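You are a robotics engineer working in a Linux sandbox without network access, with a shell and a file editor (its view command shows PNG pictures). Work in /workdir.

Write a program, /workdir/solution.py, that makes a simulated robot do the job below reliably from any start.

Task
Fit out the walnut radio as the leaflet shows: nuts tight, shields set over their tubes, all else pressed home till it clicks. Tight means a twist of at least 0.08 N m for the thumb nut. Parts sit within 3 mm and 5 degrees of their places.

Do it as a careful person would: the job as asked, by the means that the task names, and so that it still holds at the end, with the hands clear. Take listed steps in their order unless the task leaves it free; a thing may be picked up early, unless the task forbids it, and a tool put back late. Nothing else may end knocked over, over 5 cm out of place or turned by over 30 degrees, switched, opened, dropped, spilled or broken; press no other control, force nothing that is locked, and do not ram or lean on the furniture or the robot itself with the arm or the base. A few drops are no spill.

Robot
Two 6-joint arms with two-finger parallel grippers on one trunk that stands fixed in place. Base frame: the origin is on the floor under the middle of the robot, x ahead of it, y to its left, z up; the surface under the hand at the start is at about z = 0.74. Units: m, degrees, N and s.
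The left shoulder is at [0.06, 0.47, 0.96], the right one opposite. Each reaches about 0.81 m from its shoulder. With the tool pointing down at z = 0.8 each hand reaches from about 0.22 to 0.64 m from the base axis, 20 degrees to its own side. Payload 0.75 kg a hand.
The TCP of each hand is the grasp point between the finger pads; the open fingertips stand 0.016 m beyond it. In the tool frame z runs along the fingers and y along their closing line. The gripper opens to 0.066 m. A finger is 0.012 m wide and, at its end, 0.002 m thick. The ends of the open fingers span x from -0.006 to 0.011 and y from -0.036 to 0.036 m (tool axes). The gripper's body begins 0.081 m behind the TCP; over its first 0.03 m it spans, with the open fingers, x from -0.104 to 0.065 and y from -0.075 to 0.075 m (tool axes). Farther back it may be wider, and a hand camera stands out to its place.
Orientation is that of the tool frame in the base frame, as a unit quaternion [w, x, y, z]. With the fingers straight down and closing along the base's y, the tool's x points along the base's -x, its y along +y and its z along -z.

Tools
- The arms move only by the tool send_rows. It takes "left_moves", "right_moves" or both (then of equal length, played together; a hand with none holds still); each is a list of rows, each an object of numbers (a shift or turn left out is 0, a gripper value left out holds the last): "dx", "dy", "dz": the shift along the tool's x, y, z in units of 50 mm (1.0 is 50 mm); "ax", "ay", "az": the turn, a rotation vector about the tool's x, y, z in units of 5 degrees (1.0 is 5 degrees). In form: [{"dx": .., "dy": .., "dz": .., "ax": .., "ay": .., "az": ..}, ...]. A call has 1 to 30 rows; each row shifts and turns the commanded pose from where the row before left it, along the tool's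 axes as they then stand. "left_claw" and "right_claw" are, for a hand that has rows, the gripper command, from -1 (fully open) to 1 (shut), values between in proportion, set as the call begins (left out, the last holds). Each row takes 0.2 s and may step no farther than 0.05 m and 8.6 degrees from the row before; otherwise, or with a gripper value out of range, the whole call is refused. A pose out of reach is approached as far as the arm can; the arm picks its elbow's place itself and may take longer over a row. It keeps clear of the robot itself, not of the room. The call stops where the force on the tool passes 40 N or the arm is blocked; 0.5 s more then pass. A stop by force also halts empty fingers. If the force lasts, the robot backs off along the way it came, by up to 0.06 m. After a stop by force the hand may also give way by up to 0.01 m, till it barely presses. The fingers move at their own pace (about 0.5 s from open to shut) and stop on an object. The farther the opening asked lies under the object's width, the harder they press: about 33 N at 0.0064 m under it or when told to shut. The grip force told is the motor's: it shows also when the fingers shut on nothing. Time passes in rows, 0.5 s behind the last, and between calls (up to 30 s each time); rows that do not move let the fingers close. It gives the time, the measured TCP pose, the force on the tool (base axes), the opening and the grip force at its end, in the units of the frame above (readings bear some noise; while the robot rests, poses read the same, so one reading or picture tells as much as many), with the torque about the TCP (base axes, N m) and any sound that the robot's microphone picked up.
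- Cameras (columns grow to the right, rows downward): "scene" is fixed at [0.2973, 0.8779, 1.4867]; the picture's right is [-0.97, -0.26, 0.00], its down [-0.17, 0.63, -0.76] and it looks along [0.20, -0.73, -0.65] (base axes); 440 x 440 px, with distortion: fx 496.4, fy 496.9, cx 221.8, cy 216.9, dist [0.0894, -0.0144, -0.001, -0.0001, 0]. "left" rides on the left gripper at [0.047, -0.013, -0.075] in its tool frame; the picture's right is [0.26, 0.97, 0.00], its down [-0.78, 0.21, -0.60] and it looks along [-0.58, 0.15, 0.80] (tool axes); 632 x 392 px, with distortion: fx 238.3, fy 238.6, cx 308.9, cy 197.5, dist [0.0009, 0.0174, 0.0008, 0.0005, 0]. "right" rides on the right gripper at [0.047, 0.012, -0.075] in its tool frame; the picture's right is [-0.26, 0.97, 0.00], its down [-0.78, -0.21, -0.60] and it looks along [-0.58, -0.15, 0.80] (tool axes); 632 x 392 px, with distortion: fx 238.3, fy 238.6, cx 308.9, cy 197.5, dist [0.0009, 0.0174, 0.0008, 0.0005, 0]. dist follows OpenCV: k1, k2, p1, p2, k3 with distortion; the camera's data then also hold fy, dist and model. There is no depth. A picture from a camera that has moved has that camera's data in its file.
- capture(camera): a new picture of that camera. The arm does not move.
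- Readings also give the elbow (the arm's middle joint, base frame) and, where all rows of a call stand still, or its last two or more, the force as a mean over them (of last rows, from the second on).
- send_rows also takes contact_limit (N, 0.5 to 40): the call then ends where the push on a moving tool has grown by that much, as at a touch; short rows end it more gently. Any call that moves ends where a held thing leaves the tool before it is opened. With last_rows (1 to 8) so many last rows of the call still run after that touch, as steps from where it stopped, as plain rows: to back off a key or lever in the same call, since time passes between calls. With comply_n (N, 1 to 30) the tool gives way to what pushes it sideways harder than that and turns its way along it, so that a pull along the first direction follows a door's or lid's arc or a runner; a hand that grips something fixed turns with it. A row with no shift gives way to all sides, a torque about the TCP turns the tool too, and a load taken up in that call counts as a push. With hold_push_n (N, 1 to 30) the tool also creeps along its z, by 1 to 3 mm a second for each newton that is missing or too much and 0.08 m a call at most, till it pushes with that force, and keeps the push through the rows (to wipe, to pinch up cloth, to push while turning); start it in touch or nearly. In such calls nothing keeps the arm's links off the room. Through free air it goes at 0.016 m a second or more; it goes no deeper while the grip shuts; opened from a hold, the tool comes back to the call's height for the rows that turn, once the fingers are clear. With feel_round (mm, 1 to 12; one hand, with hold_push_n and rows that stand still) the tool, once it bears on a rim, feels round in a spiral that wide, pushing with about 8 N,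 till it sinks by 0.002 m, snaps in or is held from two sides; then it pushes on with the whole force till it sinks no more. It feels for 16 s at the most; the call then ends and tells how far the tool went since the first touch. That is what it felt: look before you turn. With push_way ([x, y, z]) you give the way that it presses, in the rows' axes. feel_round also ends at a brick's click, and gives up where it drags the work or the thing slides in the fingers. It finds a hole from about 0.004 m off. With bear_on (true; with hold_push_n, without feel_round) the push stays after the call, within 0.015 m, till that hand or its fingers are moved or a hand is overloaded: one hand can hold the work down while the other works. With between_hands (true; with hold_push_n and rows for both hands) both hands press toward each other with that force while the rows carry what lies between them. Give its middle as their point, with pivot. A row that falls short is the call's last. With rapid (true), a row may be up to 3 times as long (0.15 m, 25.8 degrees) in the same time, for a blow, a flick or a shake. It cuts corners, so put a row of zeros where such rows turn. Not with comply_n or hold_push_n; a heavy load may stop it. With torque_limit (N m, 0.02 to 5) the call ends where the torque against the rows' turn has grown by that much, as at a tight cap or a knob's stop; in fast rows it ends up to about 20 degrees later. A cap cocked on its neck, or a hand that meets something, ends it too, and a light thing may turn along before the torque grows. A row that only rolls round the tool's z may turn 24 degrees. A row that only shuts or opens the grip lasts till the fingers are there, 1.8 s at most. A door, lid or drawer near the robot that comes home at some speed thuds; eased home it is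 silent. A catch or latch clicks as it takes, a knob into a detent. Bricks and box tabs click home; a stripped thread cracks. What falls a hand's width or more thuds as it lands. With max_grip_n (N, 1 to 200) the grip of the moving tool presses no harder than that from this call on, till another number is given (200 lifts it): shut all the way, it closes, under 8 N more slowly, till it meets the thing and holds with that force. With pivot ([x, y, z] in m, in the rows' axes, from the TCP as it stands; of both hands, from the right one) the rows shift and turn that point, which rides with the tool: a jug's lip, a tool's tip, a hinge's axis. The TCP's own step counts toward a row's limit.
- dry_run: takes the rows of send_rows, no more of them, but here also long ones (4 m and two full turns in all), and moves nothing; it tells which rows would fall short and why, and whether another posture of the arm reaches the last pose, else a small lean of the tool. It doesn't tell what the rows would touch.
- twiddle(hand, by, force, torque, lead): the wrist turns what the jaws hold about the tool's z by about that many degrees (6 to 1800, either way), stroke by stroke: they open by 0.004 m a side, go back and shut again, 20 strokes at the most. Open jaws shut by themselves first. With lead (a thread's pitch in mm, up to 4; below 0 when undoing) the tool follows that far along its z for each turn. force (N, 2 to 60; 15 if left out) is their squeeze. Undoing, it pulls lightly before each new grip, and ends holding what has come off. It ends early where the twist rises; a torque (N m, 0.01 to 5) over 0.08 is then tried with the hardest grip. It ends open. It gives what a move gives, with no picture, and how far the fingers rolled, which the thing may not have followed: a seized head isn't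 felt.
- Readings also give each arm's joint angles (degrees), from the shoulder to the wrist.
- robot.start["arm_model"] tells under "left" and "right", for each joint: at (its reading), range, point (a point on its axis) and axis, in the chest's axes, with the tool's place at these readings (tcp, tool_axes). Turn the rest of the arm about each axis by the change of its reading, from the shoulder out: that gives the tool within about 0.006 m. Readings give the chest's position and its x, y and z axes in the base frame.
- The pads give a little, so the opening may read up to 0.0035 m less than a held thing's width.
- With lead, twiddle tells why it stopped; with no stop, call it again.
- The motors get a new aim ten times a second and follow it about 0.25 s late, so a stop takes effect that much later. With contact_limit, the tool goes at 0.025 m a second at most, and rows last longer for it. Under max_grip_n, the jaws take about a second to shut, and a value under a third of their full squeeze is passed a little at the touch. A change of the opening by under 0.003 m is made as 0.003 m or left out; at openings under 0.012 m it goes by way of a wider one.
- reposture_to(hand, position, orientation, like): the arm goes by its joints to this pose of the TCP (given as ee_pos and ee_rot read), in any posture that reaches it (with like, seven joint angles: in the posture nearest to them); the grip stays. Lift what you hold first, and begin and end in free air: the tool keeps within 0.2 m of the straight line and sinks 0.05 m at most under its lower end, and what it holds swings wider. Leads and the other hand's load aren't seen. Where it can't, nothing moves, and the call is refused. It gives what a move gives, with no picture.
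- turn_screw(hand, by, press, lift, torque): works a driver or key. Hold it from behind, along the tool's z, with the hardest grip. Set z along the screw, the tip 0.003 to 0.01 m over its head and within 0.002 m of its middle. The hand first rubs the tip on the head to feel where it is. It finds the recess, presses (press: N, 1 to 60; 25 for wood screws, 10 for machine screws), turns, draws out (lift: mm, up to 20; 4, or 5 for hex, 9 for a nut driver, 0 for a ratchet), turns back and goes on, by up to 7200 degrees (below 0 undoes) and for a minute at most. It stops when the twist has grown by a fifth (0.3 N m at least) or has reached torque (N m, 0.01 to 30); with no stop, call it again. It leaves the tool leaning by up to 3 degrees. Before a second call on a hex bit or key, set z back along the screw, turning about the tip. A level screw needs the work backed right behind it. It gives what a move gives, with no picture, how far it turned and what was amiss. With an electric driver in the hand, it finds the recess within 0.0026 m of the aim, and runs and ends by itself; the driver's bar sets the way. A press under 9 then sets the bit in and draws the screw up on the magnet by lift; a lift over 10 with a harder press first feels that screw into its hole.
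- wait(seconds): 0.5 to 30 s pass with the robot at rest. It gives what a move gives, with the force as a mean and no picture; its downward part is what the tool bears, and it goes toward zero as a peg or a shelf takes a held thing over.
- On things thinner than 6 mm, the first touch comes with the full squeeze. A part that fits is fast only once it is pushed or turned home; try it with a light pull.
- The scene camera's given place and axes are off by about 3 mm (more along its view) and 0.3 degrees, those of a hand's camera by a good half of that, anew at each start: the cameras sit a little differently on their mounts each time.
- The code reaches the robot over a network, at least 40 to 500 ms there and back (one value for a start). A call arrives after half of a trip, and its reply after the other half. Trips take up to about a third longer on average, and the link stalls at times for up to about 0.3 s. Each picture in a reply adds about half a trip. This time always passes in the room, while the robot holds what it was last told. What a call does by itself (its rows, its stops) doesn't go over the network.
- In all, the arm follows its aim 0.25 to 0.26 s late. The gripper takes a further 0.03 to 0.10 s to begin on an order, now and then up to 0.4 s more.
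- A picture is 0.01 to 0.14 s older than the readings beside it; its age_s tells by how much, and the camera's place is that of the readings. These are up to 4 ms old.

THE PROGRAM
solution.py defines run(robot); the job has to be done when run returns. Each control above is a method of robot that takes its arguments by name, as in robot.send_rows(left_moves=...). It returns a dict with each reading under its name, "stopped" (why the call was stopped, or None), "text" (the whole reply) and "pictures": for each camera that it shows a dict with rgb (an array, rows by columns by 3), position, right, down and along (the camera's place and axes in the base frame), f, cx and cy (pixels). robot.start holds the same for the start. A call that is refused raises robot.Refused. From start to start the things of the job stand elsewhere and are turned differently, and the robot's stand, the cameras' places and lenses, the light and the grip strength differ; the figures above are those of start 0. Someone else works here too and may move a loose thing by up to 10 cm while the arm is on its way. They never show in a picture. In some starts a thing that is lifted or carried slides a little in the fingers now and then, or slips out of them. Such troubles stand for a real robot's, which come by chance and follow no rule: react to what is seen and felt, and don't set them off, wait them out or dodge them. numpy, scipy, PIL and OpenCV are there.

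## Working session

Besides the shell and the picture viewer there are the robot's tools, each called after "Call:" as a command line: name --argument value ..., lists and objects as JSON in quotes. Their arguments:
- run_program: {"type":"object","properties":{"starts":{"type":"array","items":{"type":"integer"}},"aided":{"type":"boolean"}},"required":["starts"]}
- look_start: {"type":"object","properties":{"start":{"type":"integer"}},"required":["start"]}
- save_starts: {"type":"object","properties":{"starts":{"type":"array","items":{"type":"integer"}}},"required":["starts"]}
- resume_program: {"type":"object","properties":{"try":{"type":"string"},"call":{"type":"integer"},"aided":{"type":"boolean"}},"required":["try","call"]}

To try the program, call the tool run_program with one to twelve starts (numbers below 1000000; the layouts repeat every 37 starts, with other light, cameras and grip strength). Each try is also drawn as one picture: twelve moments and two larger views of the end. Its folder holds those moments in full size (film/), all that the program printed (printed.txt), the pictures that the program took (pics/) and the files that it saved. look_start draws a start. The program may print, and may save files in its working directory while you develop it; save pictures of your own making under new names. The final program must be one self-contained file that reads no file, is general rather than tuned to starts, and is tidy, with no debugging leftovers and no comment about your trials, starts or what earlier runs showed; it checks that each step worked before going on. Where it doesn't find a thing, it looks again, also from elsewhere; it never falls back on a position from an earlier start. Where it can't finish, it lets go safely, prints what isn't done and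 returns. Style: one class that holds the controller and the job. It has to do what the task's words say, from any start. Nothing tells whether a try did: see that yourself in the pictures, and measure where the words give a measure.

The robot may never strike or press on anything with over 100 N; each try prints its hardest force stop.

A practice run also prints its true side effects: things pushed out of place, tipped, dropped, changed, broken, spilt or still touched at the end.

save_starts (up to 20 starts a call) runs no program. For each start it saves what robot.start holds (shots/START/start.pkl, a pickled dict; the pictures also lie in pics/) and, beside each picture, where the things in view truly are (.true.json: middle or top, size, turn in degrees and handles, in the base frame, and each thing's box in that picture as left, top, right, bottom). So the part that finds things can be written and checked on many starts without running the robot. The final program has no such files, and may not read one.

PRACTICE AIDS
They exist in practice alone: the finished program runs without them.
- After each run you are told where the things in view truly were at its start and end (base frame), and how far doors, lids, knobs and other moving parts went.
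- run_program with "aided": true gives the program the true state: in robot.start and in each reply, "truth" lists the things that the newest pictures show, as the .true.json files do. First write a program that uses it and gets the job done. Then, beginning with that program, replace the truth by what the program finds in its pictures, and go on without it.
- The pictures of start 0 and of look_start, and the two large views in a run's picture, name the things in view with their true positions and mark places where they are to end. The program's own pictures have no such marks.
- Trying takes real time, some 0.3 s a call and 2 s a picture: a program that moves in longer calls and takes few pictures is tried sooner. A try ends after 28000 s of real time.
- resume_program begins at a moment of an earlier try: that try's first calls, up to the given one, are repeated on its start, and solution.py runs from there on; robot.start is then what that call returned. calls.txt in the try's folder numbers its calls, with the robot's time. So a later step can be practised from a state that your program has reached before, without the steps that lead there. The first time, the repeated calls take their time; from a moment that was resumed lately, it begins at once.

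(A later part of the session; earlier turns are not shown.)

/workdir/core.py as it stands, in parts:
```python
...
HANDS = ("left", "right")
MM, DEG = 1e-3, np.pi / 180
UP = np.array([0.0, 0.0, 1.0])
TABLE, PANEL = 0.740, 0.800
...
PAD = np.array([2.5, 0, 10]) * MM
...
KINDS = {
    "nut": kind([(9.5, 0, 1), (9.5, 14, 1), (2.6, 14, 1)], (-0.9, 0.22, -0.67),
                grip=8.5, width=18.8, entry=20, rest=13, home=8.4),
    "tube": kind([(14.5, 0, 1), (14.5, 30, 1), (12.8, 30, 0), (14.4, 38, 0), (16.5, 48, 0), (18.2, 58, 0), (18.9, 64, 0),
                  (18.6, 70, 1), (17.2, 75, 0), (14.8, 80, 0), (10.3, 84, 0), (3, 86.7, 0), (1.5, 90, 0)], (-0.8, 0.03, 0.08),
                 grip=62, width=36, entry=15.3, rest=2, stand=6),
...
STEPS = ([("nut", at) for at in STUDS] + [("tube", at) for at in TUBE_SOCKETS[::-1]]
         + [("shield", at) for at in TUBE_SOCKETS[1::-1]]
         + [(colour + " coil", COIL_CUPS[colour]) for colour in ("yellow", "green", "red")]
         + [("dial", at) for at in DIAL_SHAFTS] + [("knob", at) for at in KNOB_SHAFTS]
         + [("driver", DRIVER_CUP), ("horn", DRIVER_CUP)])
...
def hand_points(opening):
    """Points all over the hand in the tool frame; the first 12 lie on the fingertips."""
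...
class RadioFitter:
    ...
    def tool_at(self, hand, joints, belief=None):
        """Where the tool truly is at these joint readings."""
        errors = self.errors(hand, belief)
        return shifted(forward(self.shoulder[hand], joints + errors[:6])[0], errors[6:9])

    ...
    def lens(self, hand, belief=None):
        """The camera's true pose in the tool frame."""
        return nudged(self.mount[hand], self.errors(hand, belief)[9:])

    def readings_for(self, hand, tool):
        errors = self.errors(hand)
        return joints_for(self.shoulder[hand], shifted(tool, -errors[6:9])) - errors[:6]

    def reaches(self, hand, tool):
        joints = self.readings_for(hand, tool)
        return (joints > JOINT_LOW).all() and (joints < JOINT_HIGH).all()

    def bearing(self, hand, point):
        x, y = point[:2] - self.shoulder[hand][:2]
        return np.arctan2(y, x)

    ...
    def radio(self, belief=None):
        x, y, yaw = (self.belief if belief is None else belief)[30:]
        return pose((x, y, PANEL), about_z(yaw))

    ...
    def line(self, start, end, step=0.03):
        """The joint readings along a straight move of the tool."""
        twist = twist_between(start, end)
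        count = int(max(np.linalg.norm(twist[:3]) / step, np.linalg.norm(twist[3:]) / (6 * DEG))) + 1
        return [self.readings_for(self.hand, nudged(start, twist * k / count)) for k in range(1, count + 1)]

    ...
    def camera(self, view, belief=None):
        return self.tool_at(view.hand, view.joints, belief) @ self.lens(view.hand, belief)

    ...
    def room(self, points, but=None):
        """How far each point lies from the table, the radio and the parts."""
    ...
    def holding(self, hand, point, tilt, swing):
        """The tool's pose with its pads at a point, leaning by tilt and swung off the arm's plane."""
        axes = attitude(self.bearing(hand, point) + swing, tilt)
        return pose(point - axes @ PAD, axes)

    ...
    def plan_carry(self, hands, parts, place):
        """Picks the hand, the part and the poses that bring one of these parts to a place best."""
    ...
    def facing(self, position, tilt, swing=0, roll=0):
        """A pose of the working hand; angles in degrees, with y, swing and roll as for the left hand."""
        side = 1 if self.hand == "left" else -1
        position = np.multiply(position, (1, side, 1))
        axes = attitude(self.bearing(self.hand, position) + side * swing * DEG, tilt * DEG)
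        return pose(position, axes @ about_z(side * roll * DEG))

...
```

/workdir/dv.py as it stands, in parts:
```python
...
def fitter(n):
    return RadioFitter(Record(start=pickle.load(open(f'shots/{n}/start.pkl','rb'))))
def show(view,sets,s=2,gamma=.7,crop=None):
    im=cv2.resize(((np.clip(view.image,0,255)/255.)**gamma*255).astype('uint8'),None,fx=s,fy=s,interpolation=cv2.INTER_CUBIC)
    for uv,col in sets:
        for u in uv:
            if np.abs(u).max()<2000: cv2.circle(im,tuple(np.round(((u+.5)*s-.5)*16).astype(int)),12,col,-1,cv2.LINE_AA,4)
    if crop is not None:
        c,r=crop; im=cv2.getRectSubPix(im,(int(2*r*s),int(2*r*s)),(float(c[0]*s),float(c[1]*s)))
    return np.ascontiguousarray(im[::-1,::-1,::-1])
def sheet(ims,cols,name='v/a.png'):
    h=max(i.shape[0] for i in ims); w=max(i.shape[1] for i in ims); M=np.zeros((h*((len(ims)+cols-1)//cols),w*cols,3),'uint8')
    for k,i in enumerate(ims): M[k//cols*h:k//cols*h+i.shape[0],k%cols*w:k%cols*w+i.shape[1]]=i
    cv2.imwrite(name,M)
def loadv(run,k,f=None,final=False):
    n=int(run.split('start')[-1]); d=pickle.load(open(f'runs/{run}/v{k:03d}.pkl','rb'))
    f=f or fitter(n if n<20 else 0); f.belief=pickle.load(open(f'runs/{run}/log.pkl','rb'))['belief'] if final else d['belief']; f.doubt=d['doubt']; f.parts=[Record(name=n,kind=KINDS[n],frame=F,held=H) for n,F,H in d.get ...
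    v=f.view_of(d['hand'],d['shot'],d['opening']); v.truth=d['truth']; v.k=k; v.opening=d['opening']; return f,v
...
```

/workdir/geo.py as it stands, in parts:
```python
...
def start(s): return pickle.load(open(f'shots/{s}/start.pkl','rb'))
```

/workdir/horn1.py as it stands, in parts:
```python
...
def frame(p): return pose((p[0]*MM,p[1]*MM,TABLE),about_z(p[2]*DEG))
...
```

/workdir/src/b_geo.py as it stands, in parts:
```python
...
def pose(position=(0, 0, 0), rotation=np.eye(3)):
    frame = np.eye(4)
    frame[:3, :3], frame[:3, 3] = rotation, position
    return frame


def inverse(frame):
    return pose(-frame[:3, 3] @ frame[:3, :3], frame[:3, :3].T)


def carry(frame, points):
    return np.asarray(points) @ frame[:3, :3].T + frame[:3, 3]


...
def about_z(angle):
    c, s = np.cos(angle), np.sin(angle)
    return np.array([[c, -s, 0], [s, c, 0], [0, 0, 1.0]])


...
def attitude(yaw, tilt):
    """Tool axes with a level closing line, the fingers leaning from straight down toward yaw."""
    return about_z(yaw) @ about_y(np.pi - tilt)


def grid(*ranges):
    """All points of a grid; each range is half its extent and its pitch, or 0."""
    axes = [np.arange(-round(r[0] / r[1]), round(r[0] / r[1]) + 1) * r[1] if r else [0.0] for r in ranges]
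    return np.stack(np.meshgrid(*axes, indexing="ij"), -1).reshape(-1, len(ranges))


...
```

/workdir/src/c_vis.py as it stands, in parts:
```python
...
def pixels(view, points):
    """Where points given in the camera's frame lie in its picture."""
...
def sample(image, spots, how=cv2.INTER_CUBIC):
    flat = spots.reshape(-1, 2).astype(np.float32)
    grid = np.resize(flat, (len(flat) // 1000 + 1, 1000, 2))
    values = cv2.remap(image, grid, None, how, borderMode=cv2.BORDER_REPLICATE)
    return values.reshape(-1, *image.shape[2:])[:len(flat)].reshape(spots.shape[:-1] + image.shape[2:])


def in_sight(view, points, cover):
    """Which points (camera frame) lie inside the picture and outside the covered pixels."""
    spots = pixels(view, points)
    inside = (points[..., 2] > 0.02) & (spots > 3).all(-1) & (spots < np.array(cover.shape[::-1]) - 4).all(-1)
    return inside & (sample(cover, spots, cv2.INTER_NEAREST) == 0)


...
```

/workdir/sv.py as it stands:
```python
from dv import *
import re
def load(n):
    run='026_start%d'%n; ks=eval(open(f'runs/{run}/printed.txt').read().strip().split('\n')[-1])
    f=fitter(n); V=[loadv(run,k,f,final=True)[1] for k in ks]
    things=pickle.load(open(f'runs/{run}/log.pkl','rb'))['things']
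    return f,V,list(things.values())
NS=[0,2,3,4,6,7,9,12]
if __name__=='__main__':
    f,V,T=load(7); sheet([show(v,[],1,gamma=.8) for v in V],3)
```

View /workdir/v/a.png

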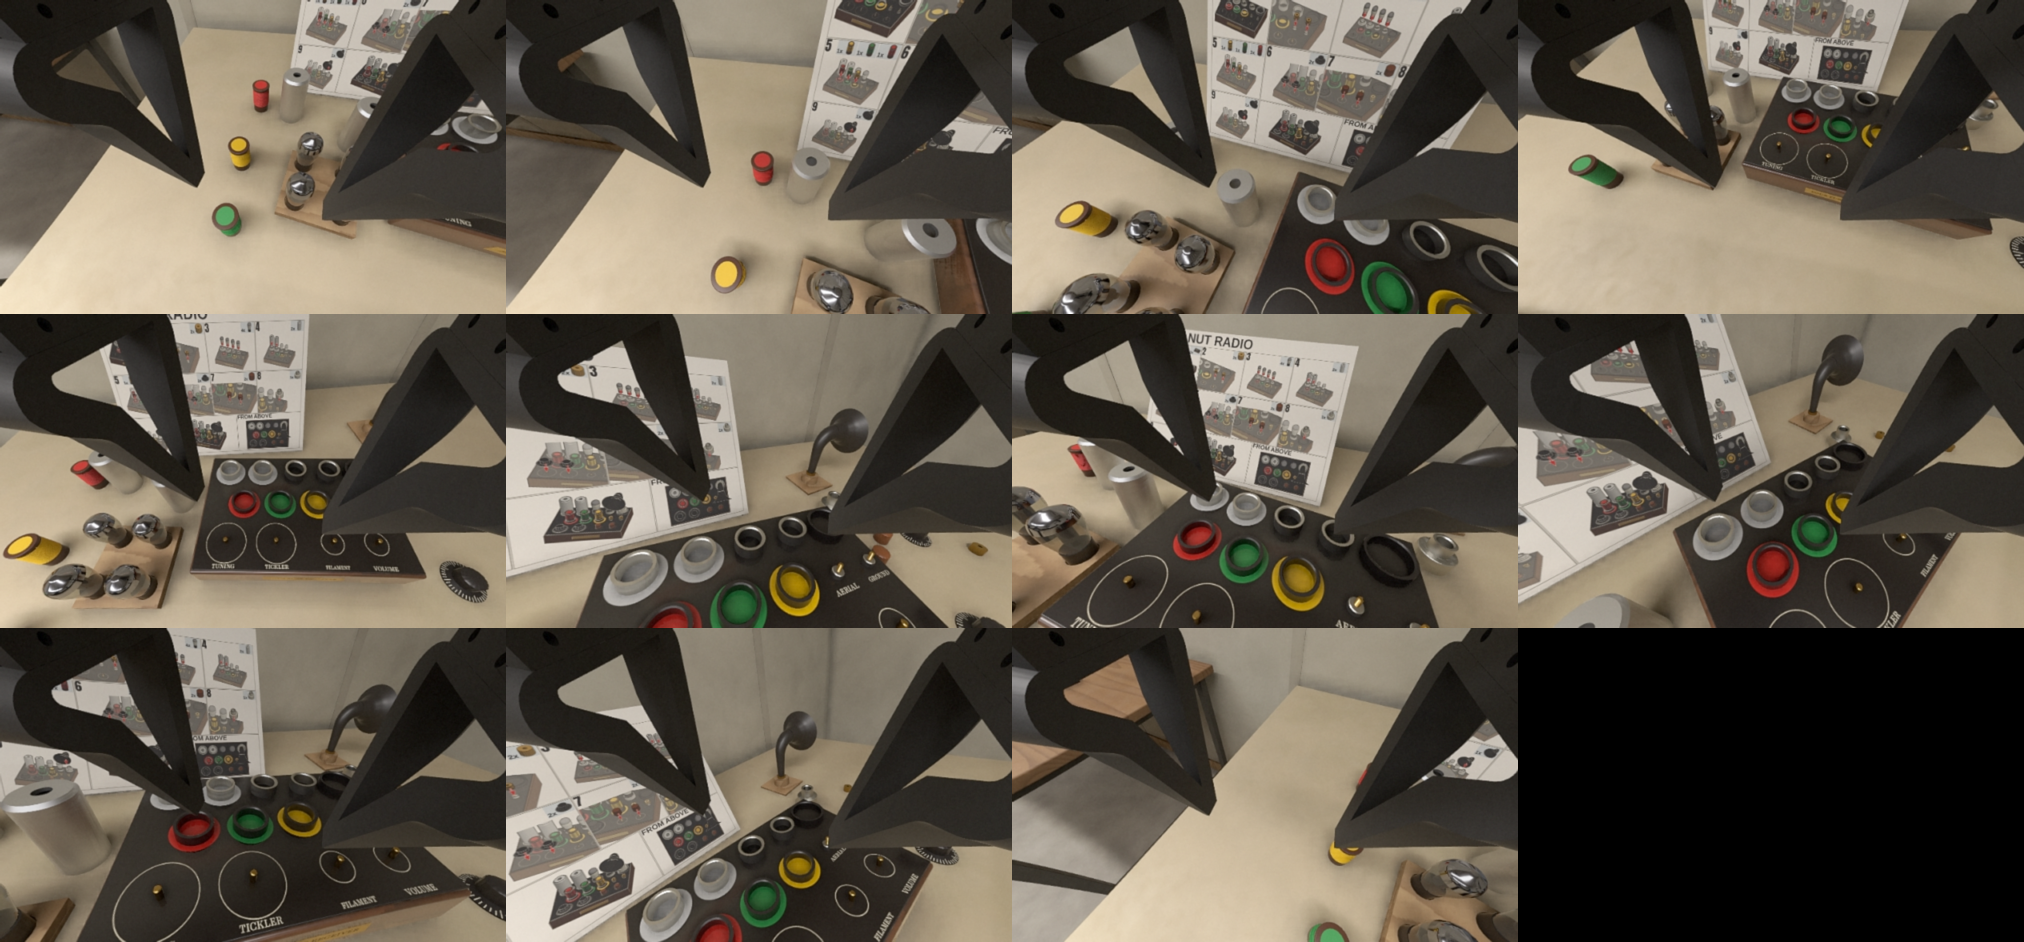

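```bash
cd /workdir; cat > cov.py <<'E'
from sv import *
import itertools
f,V,T=load(9); f.belief[:]=0; f.hand='left'; v=V[0]
cells=grid((.23,.02),(.27,.02),0)+(.54,.29,TABLE)
radios=[(.49,.05),(.56,.05),(.49,-.05),(.56,-.05)]
cands=[];M=[]
for x,y,z,tilt,sw in itertools.product(np.arange(.28,.58,.04),np.arange(.06,.56,.06),(.98,1.04),(-20,-10,0,10),(-30,0,30,60)):
    Tt=f.facing((x,y,z),tilt,sw); q=f.readings_for('left',Tt)/DEG
    if not f.reaches('left',Tt) or q[2]<50 or q[4]>108 or abs(q[3])>30 or q[2]>140: continue
    C=Tt@f.lens('left'); Ci=inverse(C); ok=np.ones(len(cells),bool)
    for d in ((0,0,.09),(.025,0,0),(-.025,0,0),(0,.025,0),(0,-.025,0)): ok&=in_sight(v,carry(Ci,cells+d),v.fingers)
    w=ok*np.minimum(1,.36/np.linalg.norm(cells-C[:3,3],axis=1))**2; row=[]
    for rx,ry in radios:
        inside=(np.abs(cells[:,0]-rx)<.135)&(np.abs(cells[:,1]-ry)<.19)
        p=cells+(C[:3,3]-cells)*(.06/(C[2,3]-TABLE)); hid=(np.abs(p[:,0]-rx)<.115)&(np.abs(p[:,1]-ry)<.17)
        row.append((w*~hid)[~inside])
    M.append(np.concatenate(row)); cands.append((round(x,2),round(y,2),z,tilt,sw))
M=np.array(M); print(M.shape)
val=lambda s:(1-np.exp(-1.3*s)).mean(-1)
for N in (4,5,6):
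    sel=[]
    for k in range(N): sel.append(int(val(M+M[sel].sum(0)).argmax()))
    for it in range(4):
        for k in range(N): o=sel[:k]+sel[k+1:]; sel[k]=int(val(M+M[o].sum(0)).argmax())
    s=M[sel].sum(0); print(N,val(s),np.percentile(s,[1,5,20,50]),[tuple(map(float,cands[i])) for i in sel])
E
python3 cov.py
```

```text
(1641, 2387)
4 0.8236103767597042 [0.     0.4576 1.     1.6266] [(0.4, 0.3, 0.98, -10.0, 30.0), (0.36, 0.24, 0.98, -10.0, 30.0), (0.44, 0.48, 1.04, -20.0, -30.0), (0.44, 0.24, 1.04, -10.0, 0.0)]
5 0.8782644249168783 [0.     0.6927 1.3806 1.9803] [(0.36, 0.42, 0.98, -10.0, 0.0), (0.36, 0.24, 1.04, -10.0, 30.0), (0.44, 0.48, 1.04, -20.0, -30.0), (0.4, 0.24, 1.04, -10.0, 0.0), (0.52, 0.3, 1.04, 0.0, -30.0)]
6 0.9168904118994068 [0.4818 1.177  1.68   2.3209] [(0.36, 0.18, 1.04, -10.0, 60.0), (0.4, 0.3, 1.04, -10.0, 0.0), (0.4, 0.54, 0.98, -10.0, -30.0), (0.44, 0.24, 1.04, -10.0, 0.0), (0.52, 0.3, 1.04, 0.0, -30.0), (0.36, 0.42, 0.98, -10.0, 0.0)]
```

```bash
cd /workdir; cat > pl.py <<'E'
from dv import *
import sys
def layout(n):
    f=fitter(n); T={}
    for p in glob.glob(f'shots/{n}/pics/*.true.json'):
        d=json.load(open(p)); d=d if isinstance(d,list) else d['things']
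        for x in d: T[(x['name'],tuple(np.round(x['centre'],2)))]=x
    for x in T.values():
        if 'walnut' in x['name']: f.belief[30:]=(*x['centre'][:2],(x['yaw']+90)*DEG)
        k=next((k for k in KINDS if x['name'].endswith(k)),None)
        if k and k!='horn': f.parts.append(Record(name=k,kind=KINDS[k],frame=pose((*x['centre'][:2],x['foot_top_z'][0])),seat=None))
    return f
if __name__=='__main__':
  for n in eval(sys.argv[1]):
    f=layout(n); out=[]
    for name,at in STEPS[:-1]:
        k=KINDS[name]; place=carry(f.radio(),(*np.multiply(at,MM),k.home)); loose=[p for p in f.parts if p.name==name and p.frame[2,3]<.78]
        if not loose: loose=[Record(name=name,kind=k,frame=pose((.61,-.19,.74)))]; f.parts+=loose
        p=f.plan_carry(HANDS,loose,place)
        if p.cost<np.inf: out.append('%s%.0f/%.0f'%(name[0]+p.hand[0].upper(),p.cost,np.degrees(np.arccos(-p.put[2,2])))); p.part.frame=pose(place)
        else: out.append(name[0]+'--'); loose[0].frame=pose(place)
    print(n,f.belief[30:32].round(3),' '.join(out),flush=True)
E
(python3 pl.py "range(10)" > o1.txt & python3 pl.py "range(10,20)" > o2.txt; wait); cat o1.txt o2.txt
```

```text
0 [0.551 0.059] nR2/23 nR1/15 tL9/45 tL7/45 tL6/30 tL5/23 sL9/45 sL5/30 yL6/30 gL6/15 rL4/15 dL0/15 dR6/45 kR3/30 kR1/15 dR3/30
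1 [0.492 0.038] nR0/15 nR0/8 tL7/45 tL5/30 tL4/23 tL4/15 sL4/23 sL4/23 yL6/30 gL5/8 rL5/30 dL2/30 dR4/30 kR1/15 kR0/8 dR1/23
2 [0.484 0.036] nR0/15 nR0/8 tL8/45 tL6/30 tL4/23 tL4/8 sL4/23 sL4/23 yL6/15 gL5/8 rL4/15 dR7/45 dR4/30 kR1/8 kR64/45 dR1/23
3 [0.565 0.041] nR3/30 nR3/23 tL13/60 tL8/45 tL7/38 tL6/30 sL8/38 sL6/30 yL7/38 gL7/30 rL5/30 dL6/45 dR6/45 kR3/30 kR1/15 dR4/38
4 [0.501 0.055] nR1/23 nR1/8 tL8/45 tL5/30 tL4/15 tL3/8 sL4/23 sL4/23 yL6/15 gL5/8 rL4/15 dR8/45 dR4/30 kR1/15 kR0/8 dR2/30
5 [0.519 0.043] nR1/15 nR0/8 tL8/45 tL7/38 tL5/23 tL5/23 sL7/38 sL4/23 yL6/30 gL6/15 rL6/30 dL1/15 dR4/30 kR1/15 kR0/8 dR2/23
6 [0.512 0.057] nR1/23 nR1/8 tL7/45 tL6/30 tL4/23 tL4/15 sL5/23 sL4/23 yL6/30 gL5/15 rL5/30 dL7/45 dR5/30 kR1/15 kR0/8 dR2/30
7 [0.478 0.035] nR0/15 nR0/8 tL7/38 tL5/30 tL4/15 tL3/8 sL4/23 sL4/23 yL6/15 gL5/8 rL7/38 dR6/45 dR3/23 kR1/15 kR79/38 dR1/23
8 [0.483 0.037] nR0/15 nR0/0 tL7/45 tL5/30 tL4/23 tL4/15 sL4/23 sL4/23 yL6/15 gL5/8 rL4/15 dR7/45 dR4/30 kR1/8 kR0/8 dR1/23
9 [0.5   0.057] nR1/15 nR12/30 tL7/38 tL5/30 tL4/23 tL4/15 sL6/30 sL4/23 yL6/15 gL5/8 rL4/8 dL14/45 dR5/30 kR1/15 kR0/8 dR1/23
10 [0.547 0.054] nR3/30 nR1/23 tL10/52 tL7/38 tL5/30 tL5/23 sL6/30 sL4/23 yL7/30 gL6/15 rL5/30 dL2/23 dR6/45 kR3/15 kR1/15 dR4/38
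11 [0.531 0.036] nR1/15 nR0/15 tL10/52 tL7/38 tL6/30 tL5/23 sL7/38 sL4/23 yL6/30 gL5/15 rL6/30 dL1/23 dR5/30 kR1/15 kR0/8 dR2/30
12 [0.551 0.052] nR2/30 nR1/23 tL10/52 tL7/38 tL5/30 tL5/23 sL6/30 sL4/23 yL7/30 gL6/15 rL4/15 d-- dR6/45 kR3/30 kR1/15 dR4/38
13 [0.537 0.044] nR2/23 nR2/15 tL9/45 tL7/38 tL5/30 tL4/23 sL7/38 sL4/23 yL7/30 gL6/15 rL4/15 dL1/15 dR5/30 kR1/15 kR1/15 dR3/30
14 [ 0.567 -0.048] nR0/15 nR0/8 tR7/45 t-- tL10/52 tL7/45 sL26/60 sL8/45 yL12/52 gL9/38 rL7/38 dR6/45 dR3/23 kR1/8 kR0/0 dR53/30
15 [0.545 0.049] nR2/23 nR2/15 tL10/52 tL8/38 tL6/30 tL5/23 sL7/38 sL5/23 yL6/30 gL5/15 rL4/15 d-- dR6/45 kR2/15 kR1/15 dR3/30
16 [0.54  0.136] nR5/38 nR3/30 tL6/30 tL4/23 tL4/15 tL4/15 sL4/23 sL4/23 yL5/15 gL4/8 rL6/30 dL0/15 dL6/45 kR5/38 kR3/30 dR7/45
17 [0.496 0.05 ] nR0/15 nR0/8 tL8/45 tL5/30 tL4/23 tL4/15 sL4/23 sL4/23 yL6/15 gL5/15 rL4/15 dR16/52 dR4/30 kR1/15 kR1/8 dR1/23
18 [0.551 0.042] nR3/23 nR2/15 tL10/52 tL7/45 tL5/30 tL4/23 sL7/38 sL4/23 yL7/30 gL6/30 rL4/15 dR16/52 dR6/30 kR2/15 kR1/15 dR4/38
19 [0.543 0.063] nR2/23 nR1/15 tL8/45 tL7/38 tL5/30 tL5/23 sL7/38 sL6/30 yL6/30 gL6/15 rL5/30 dL2/30 dR6/45 kR2/30 kR1/15 dR3/30
```

```bash
cd /workdir; cat > lf.py <<'E'
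from sv import *
ims=[]
for n in NS:
    f,V,T=load(n); vs=[loadv('026_start%d'%n,k,f,True)[1] for k in (1,)]+V
    X,Y=np.meshgrid(np.arange(.9,.55,-.0013),np.arange(.5,-.35,-.0013),indexing='ij'); A=[]
    for v in vs:
        P=carry(inverse(f.camera(v)),np.stack([X,Y,0*X+TABLE+.003],-1)); im=sample(v.image,pixels(v,P)); ok=in_sight(v,P,v.fingers)&(np.linalg.norm(P,axis=2)<.65); im[~ok]=np.nan; A.append(im)
    im=np.nan_to_num(np.nanmedian(A,0)); im=np.ascontiguousarray(np.clip(im,0,255).astype('uint8')[...,::-1])
    for a in (.6,.7,.8): r=int((.9-a)/.0013); cv2.line(im,(0,r),(9999,r),(255,200,0),1); cv2.putText(im,'%.1f'%a,(2,r-2),0,.4,(255,0,0))
    for a in np.arange(-.3,.5,.1): r=int((.5-a)/.0013); cv2.line(im,(r,0),(r,9999),(255,200,0),1); cv2.putText(im,'%.1f'%a,(r+2,12),0,.4,(255,0,0))
    cv2.putText(im,'%d %s'%(n,f.belief[30:].round(3)),(30,260),0,.5,(0,0,255)); ims.append(im)
sheet(ims,2)
E
python3 lf.py 2>/dev/null
```

```text
(no output)
```

View /workdir/v/a.png

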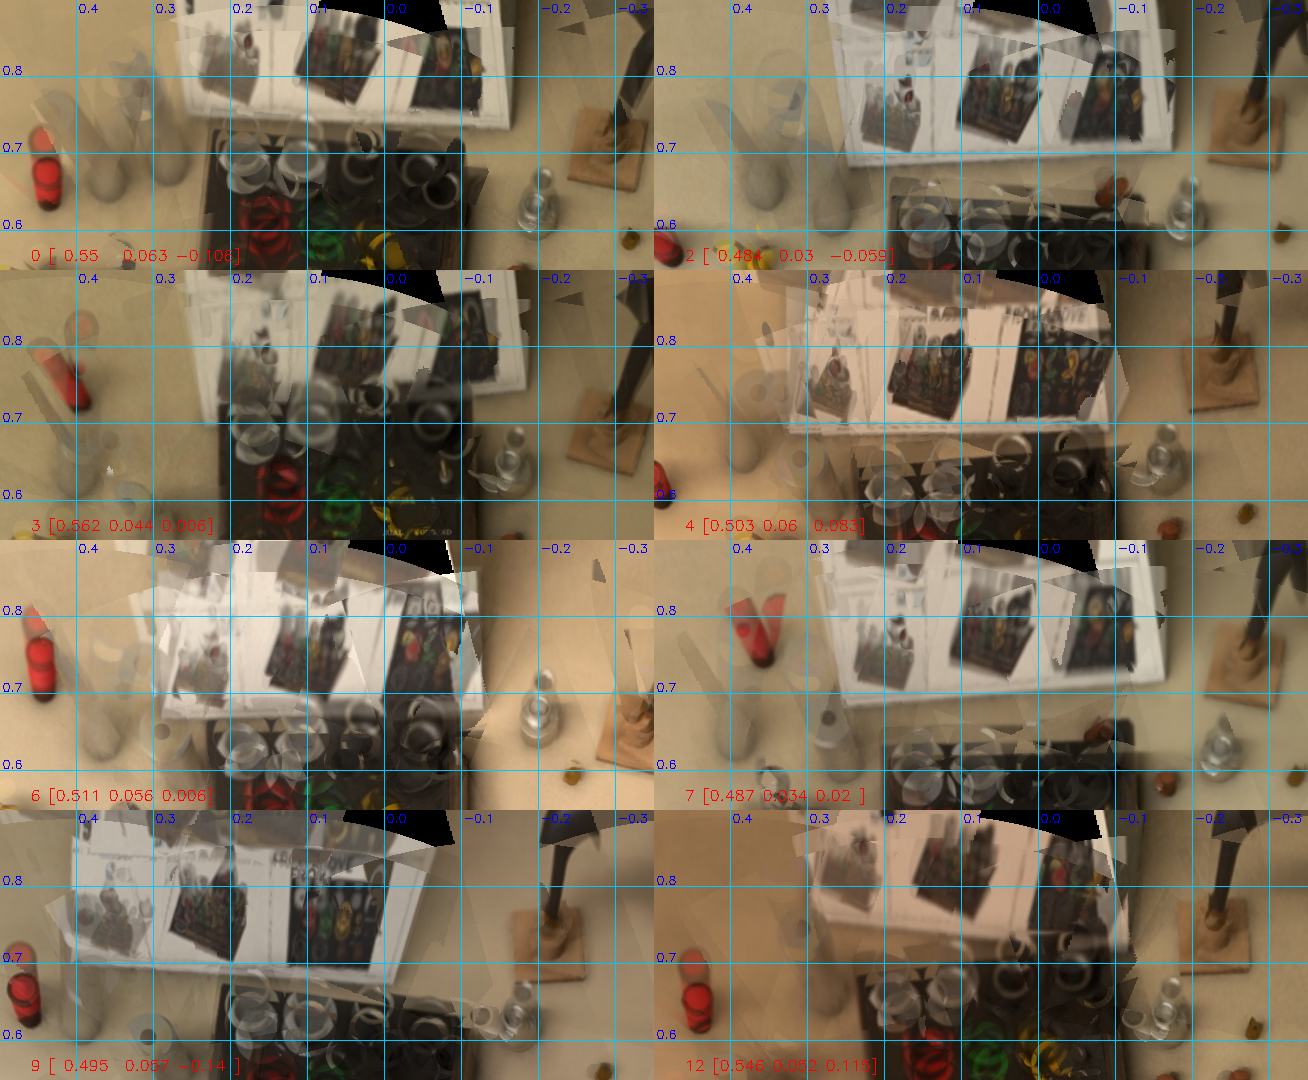

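```bash
cd /workdir; cat > kb.py <<'E'
from pl import *
import core
for n in (2,7):
    f=layout(n); knob=max([p for p in f.parts if p.name=='knob'],key=lambda p:p.frame[0,3]); print(n,knob.frame[:3,3],(inverse(f.radio())@knob.frame)[:3,3])
    for hand in HANDS:
      for grip in (13,19):
        print(hand,grip)
        for tilt in range(20,71,5):
            row=[]
            for sw in range(-60,61,10):
                T=f.holding(hand,knob.frame[:3,3]+grip*MM*UP,tilt*DEG,sw*DEG); q=f.readings_for(hand,T)/DEG
                if q[2]<22: row.append('      .'); continue
                g=f.room(carry(T,hand_points(.036)),but=knob); g[:12]+=.012; row.append('%4.0f/%2.0f'%(g.min()*1e3,q[2]))
            if any('/' in r for r in row): print(tilt,' '.join(row))
E
python3 kb.py
```

```text
2 [ 0.645 -0.081  0.74 ] [ 0.1669 -0.1084 -0.06  ]
left 13
left 19
right 13
30       .       .       .       .       .  -12/24  -12/27  -10/24       .       .       .       .       .
35       .       .       .       .  -21/34  -21/40  -21/41  -13/40  -10/34       .       .       .       .
40       .       .       .  -29/35  -29/44  -29/49  -21/50  -15/49  -12/44   -8/35       .       .       .
45       .       .  -37/27  -37/43  -37/51  -37/55  -25/57  -16/55  -15/51   -9/43   -2/27       .       .
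50       .       .  -41/34  -43/48  -44/56  -37/61  -26/62  -20/61  -16/56  -11/48   -2/34       .       .
55       .       .  -48/39  -48/52  -48/60  -37/64  -27/66  -21/64  -19/60  -11/52   -2/39       .       .
60       .       .  -52/42  -52/55  -52/63  -37/67  -27/69  -25/67  -20/63  -11/55   -3/42       .       .
65       .       .  -58/43  -60/57  -51/65  -38/69  -32/71  -29/69  -20/65  -12/57  -12/43       .       .
70       .       .  -66/44  -68/57  -51/66  -40/70  -40/72  -30/70  -20/66  -20/57  -20/44       .       .
right 19
30       .       .       .       .       .   -6/25   -6/27   -6/25       .       .       .       .       .
35       .       .       .       .  -15/35  -15/40  -15/42   -9/40   -8/35       .       .       .       .
40       .       .       .  -23/36  -23/45  -23/49  -20/51  -13/49  -12/45   -7/36       .       .       .
45       .       .  -31/28  -31/43  -31/51  -31/56  -23/57  -16/56  -13/51   -9/43   -1/28       .       .
50       .       .  -40/35  -40/49  -40/57  -37/61  -24/62  -18/61  -15/57  -10/49   -2/35       .       .
55       .       .  -42/40  -43/53  -44/60  -37/65  -27/66  -21/65  -17/60  -11/53   -2/40       .       .
60       .       .  -49/43  -51/56  -51/63  -37/68  -27/69  -22/68  -19/63  -11/56   -2/43       .       .
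65       .       .  -56/44  -56/57  -51/65  -38/70  -27/71  -26/70  -20/65  -11/57   -6/44       .       .
70       .       .  -62/45  -62/58  -51/66  -38/71  -34/72  -30/71  -19/66  -14/58  -14/45       .       .
7 [ 0.633 -0.07   0.74 ] [ 0.1531 -0.1077 -0.06  ]
left 13
left 19
right 13
30       .       .       .       .       .  -14/30  -14/32  -14/30       .       .       .       .       .
35       .       .       .  -21/27  -21/38  -21/43  -21/44  -18/43  -18/38  -18/27       .       .       .
40       .       .       .  -29/38  -29/47  -29/51  -26/52  -23/51  -22/47  -19/38       .       .       .
45       .       .  -37/31  -37/45  -37/53  -37/57  -29/59  -24/57  -24/53  -23/45  -15/31       .       .
50       .       .  -46/38  -46/51  -46/58  -42/62  -29/64  -29/62  -29/58  -23/51  -15/38       .       .
55       .       .  -53/42  -55/54  -55/62  -45/66  -33/67  -33/66  -30/62  -23/54  -15/42       .       .
60       .       .  -57/44  -57/57  -57/64  -45/69  -35/70  -34/69  -31/64  -22/57  -15/44       .       .
65       .       .  -62/46  -63/58  -58/66  -45/71  -39/72  -37/71  -31/66  -23/58  -15/46       .       .
70       .       .  -68/46  -72/59  -59/67  -46/72  -40/73  -38/72  -31/67  -23/59  -20/46       .       .
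right 19
30       .       .       .       .       .   -8/30  -10/32  -10/30       .       .       .       .       .
35       .       .       .  -15/28  -15/38  -15/43  -15/44  -13/43  -13/38  -12/28       .       .       .
40       .       .       .  -23/39  -23/47  -23/51  -23/53  -17/51  -17/47  -17/39       .       .       .
45       .       .  -31/32  -31/46  -31/53  -31/58  -25/59  -21/58  -21/53  -19/46  -15/32       .       .
50       .       .  -40/38  -40/51  -40/58  -40/63  -29/64  -25/63  -24/58  -22/51  -15/38       .       .
55       .       .  -49/42  -49/55  -49/62  -42/66  -29/68  -29/66  -29/62  -23/55  -15/42       .       .
60       .       .  -53/45  -55/57  -57/65  -45/69  -34/71  -33/69  -30/65  -22/57  -15/45       .       .
65       .       .  -61/47  -61/59  -58/67  -45/71  -34/73  -34/71  -31/67  -23/59  -15/47       .       .
70       .       .  -66/47  -66/60  -59/68  -46/72  -39/74  -38/72  -31/68  -23/60  -15/47       .       .
```

```bash
cd /workdir; cat > kb.py <<'E'
from pl import *
import itertools
for n in (2,7):
    f=layout(n); knob=max([p for p in f.parts if p.name=='knob'],key=lambda p:p.frame[0,3]); hand='right'; R=[]
    P=hand_points(.038)
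    for tilt,sw,roll in itertools.product(range(24,50,2),range(-40,50,10),range(-180,180,10)):
        A=attitude(f.bearing(hand,knob.frame[:3,3])+sw*DEG,tilt*DEG)@about_z(roll*DEG); T=pose(knob.frame[:3,3]+.018*UP-A@PAD,A); q=f.readings_for(hand,T)/DEG
        if q[2]<22 or abs(q[5])>170: continue
        g=f.room(carry(T,P),but=knob); g[:12]+=.012; R.append((g.min()*1e3,tilt,sw,roll,np.degrees(np.arcsin(A[2,1])),q[2],*(P[g.argmin()]*1e3)))
    R=np.array(R)
    for lim in (3,10,15,20,25,50):
        r=R[np.abs(R[:,4])<lim]; print(n,lim,r[r[:,0].argmax()].round(0))
E
python3 kb.py; python3 - <<'E'
import sys; sys.path.insert(0,'/workdir')
import os; os.chdir('/workdir')
from pl import *
for n in range(20):
    f=layout(n); print(n,[(p.name[0],*((inverse(f.radio())@p.frame)[:2,3]*1e3).round().astype(int).tolist()) for p in f.parts if p.name in('knob','nut','dial','driver')])
E
```

```text
2 3 [   0.   34.   30. -180.   -0.   23.  -20.  -43.  -56.]
2 10 [   2.   34.   30. -170.   -6.   24.  -24.  -35.  -52.]
2 15 [   3.   42.   40. -160.  -13.   25.  -20.  -43.  -56.]
2 20 [   5.   42.   40. -150.  -20.   25.  -24.  -35.  -52.]
2 25 [   5.   42.   40. -150.  -20.   25.  -24.  -35.  -52.]
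2 50 [   8.   42.   40. -130.  -31.   25.  -28.  -31.  -48.]
7 3 [  -6.   40.   40. -180.   -0.   24.  -24.  -35.  -52.]
7 10 [ -5.  28.   0.  20.   9.  24.  65. -14. -66.]
7 15 [ -5.  28.   0.  20.   9.  24.  65. -14. -66.]
7 20 [ -2.  34.  30.  30.  16.  23.  65.  14. -66.]
7 25 [ -1.  34.  30.  40.  21.  23.  53.   0. -66.]
7 50 [   3.   40.   40. -100.  -39.   26.  -28.   31.  -48.]
0 [('n', 72, -375), ('n', 21, -437), ('d', -195, -134), ('d', -53, -266), ('k', 9, -234), ('k', -4, -324)]
1 [('n', 92, -312), ('n', 122, -383), ('d', -158, -171), ('d', -122, -306), ('k', -43, -207), ('k', 32, -243)]
2 [('n', 130, -336), ('n', 20, -367), ('d', -94, -236), ('d', -81, -340), ('k', 167, -108), ('k', -2, -289)]
3 [('n', -51, -330), ('n', -150, -418), ('d', -174, -202), ('d', -197, -301), ('k', -98, -245), ('k', -27, -209)]
4 [('n', 45, -333), ('n', -128, -406), ('d', -148, -234), ('d', -68, -339), ('k', -56, -256), ('k', 29, -234)]
5 [('n', 49, -305), ('n', 65, -373), ('d', -181, -142), ('d', -66, -248), ('k', 11, -209), ('k', 6, -317)]
6 [('n', 80, -298), ('n', -9, -431), ('d', -150, -236), ('d', -142, -356), ('k', -81, -249), ('k', -10, -306)]
7 [('n', 94, -367), ('n', 19, -367), ('d', -80, -225), ('d', -119, -316), ('k', 153, -108), ('k', 87, -202)]
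8 [('n', 119, -326), ('n', 13, -383), ('d', -4, -221), ('d', -85, -325), ('k', 81, -205), ('k', 67, -261)]
9 [('n', 106, -327), ('d', -97, -253), ('d', 40, -339), ('k', 21, -214), ('k', 52, -261), ('d', 144, -213)]
10 [('n', -6, -328), ('n', -4, -405), ('d', -187, -145), ('d', -171, -344), ('k', -123, -217), ('k', -69, -227)]
11 [('n', 50, -335), ('n', 45, -407), ('d', -207, -162), ('d', -60, -358), ('k', 31, -216), ('k', -56, -265)]
12 [('n', 27, -336), ('n', -19, -429), ('d', -114, -232), ('d', -100, -328), ('k', -33, -217), ('k', -37, -308)]
13 [('n', -22, -313), ('n', -130, -375), ('d', -205, -122), ('d', -70, -245), ('k', 27, -219), ('k', -5, -270)]
14 [('n', 7, -322), ('n', 8, -389), ('d', -106, -244), ('d', -186, -312), ('k', 27, -213), ('k', -35, -268)]
15 [('n', 25, -327), ('n', -80, -403), ('d', -92, -218), ('d', -168, -260), ('k', -17, -218), ('k', 89, -297)]
16 [('n', 3, -323), ('n', 0, -401), ('d', -162, -179), ('d', -206, -298), ('k', -65, -231), ('k', -12, -212)]
17 [('n', 94, -332), ('n', -2, -430), ('d', -87, -262), ('d', -6, -362), ('k', -16, -205), ('k', 23, -251)]
18 [('n', -59, -343), ('n', -115, -375), ('d', -130, -234), ('d', -173, -318), ('k', -55, -208), ('k', -10, -301)]
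19 [('n', 73, -373), ('n', 19, -349), ('d', -171, -210), ('d', -60, -343), ('k', 92, -196), ('k', 18, -223)]
```

```bash
cd /workdir; grep -E "VIEW|PLAN" runs/024_start1/printed.txt | awk '{printf "%s %s; ", $3,$4}'; echo; cat > z.py <<'E'
from dv import *
ims=[]
def cr(run,k,name,z,r=60,s=3.3):
    d=pickle.load(open(f'runs/{run}/v{k:03d}.pkl','rb')); f,v=loadv(run,k)
    v.image=d['shot']['rgb'].astype('float32')
    p=min([p for p in f.parts if p.name==name],key=lambda p:np.linalg.norm(p.frame[:3,3]-f.tool_at(v.hand,v.joints)[:3,3]))
    c=pixels(v,carry(inverse(f.camera(v))@p.frame,(0,0,z))); ims.append(show(v,[],s,gamma=.55,crop=(c,r)))
import re
L=[l.split()[-2:] for l in open('runs/024_start1/printed.txt') if 'VIEW' in l]
for name in('dial','knob'):
    for k in [int(b) for a,b in L if a==name][:4]: cr('024_start1',k,name,.012,75 if name=='dial' else 50,2.6 if name=='dial' else 3.9)
for k in (59,62):
    f,v=loadv('018_start1',k); ims.append(show(v,[],.62,gamma=.9))
sheet(ims,4)
E
python3 z.py; python3 -c "
import pickle;d=pickle.load(open('shots/0/start.pkl','rb'));print(d['arm_model']['left']['range'])"
```

```text
nut 83; nut 84; nut 85; nut 86; nut 87; nut 88; nut 89; nut 90; tube 91; tube 92; coil 93; coil 94; coil 95; coil 96; dial 97; dial 98; dial 99; dial 100; dial 101; dial 102; knob 106; knob 107; knob 108; knob 109; knob 110; knob 111; knob 112; knob 113; driver 114; driver 115; driver 116; driver 117; driver 118; driver 119; driver 120; driver 121; 
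[[-175.0, 175.0], [-104.0, 70.0], [0.0, 0.0], [2.0, 178.0], [-175.0, 175.0], [-105.0, 126.0], [-175.0, 175.0]]
```

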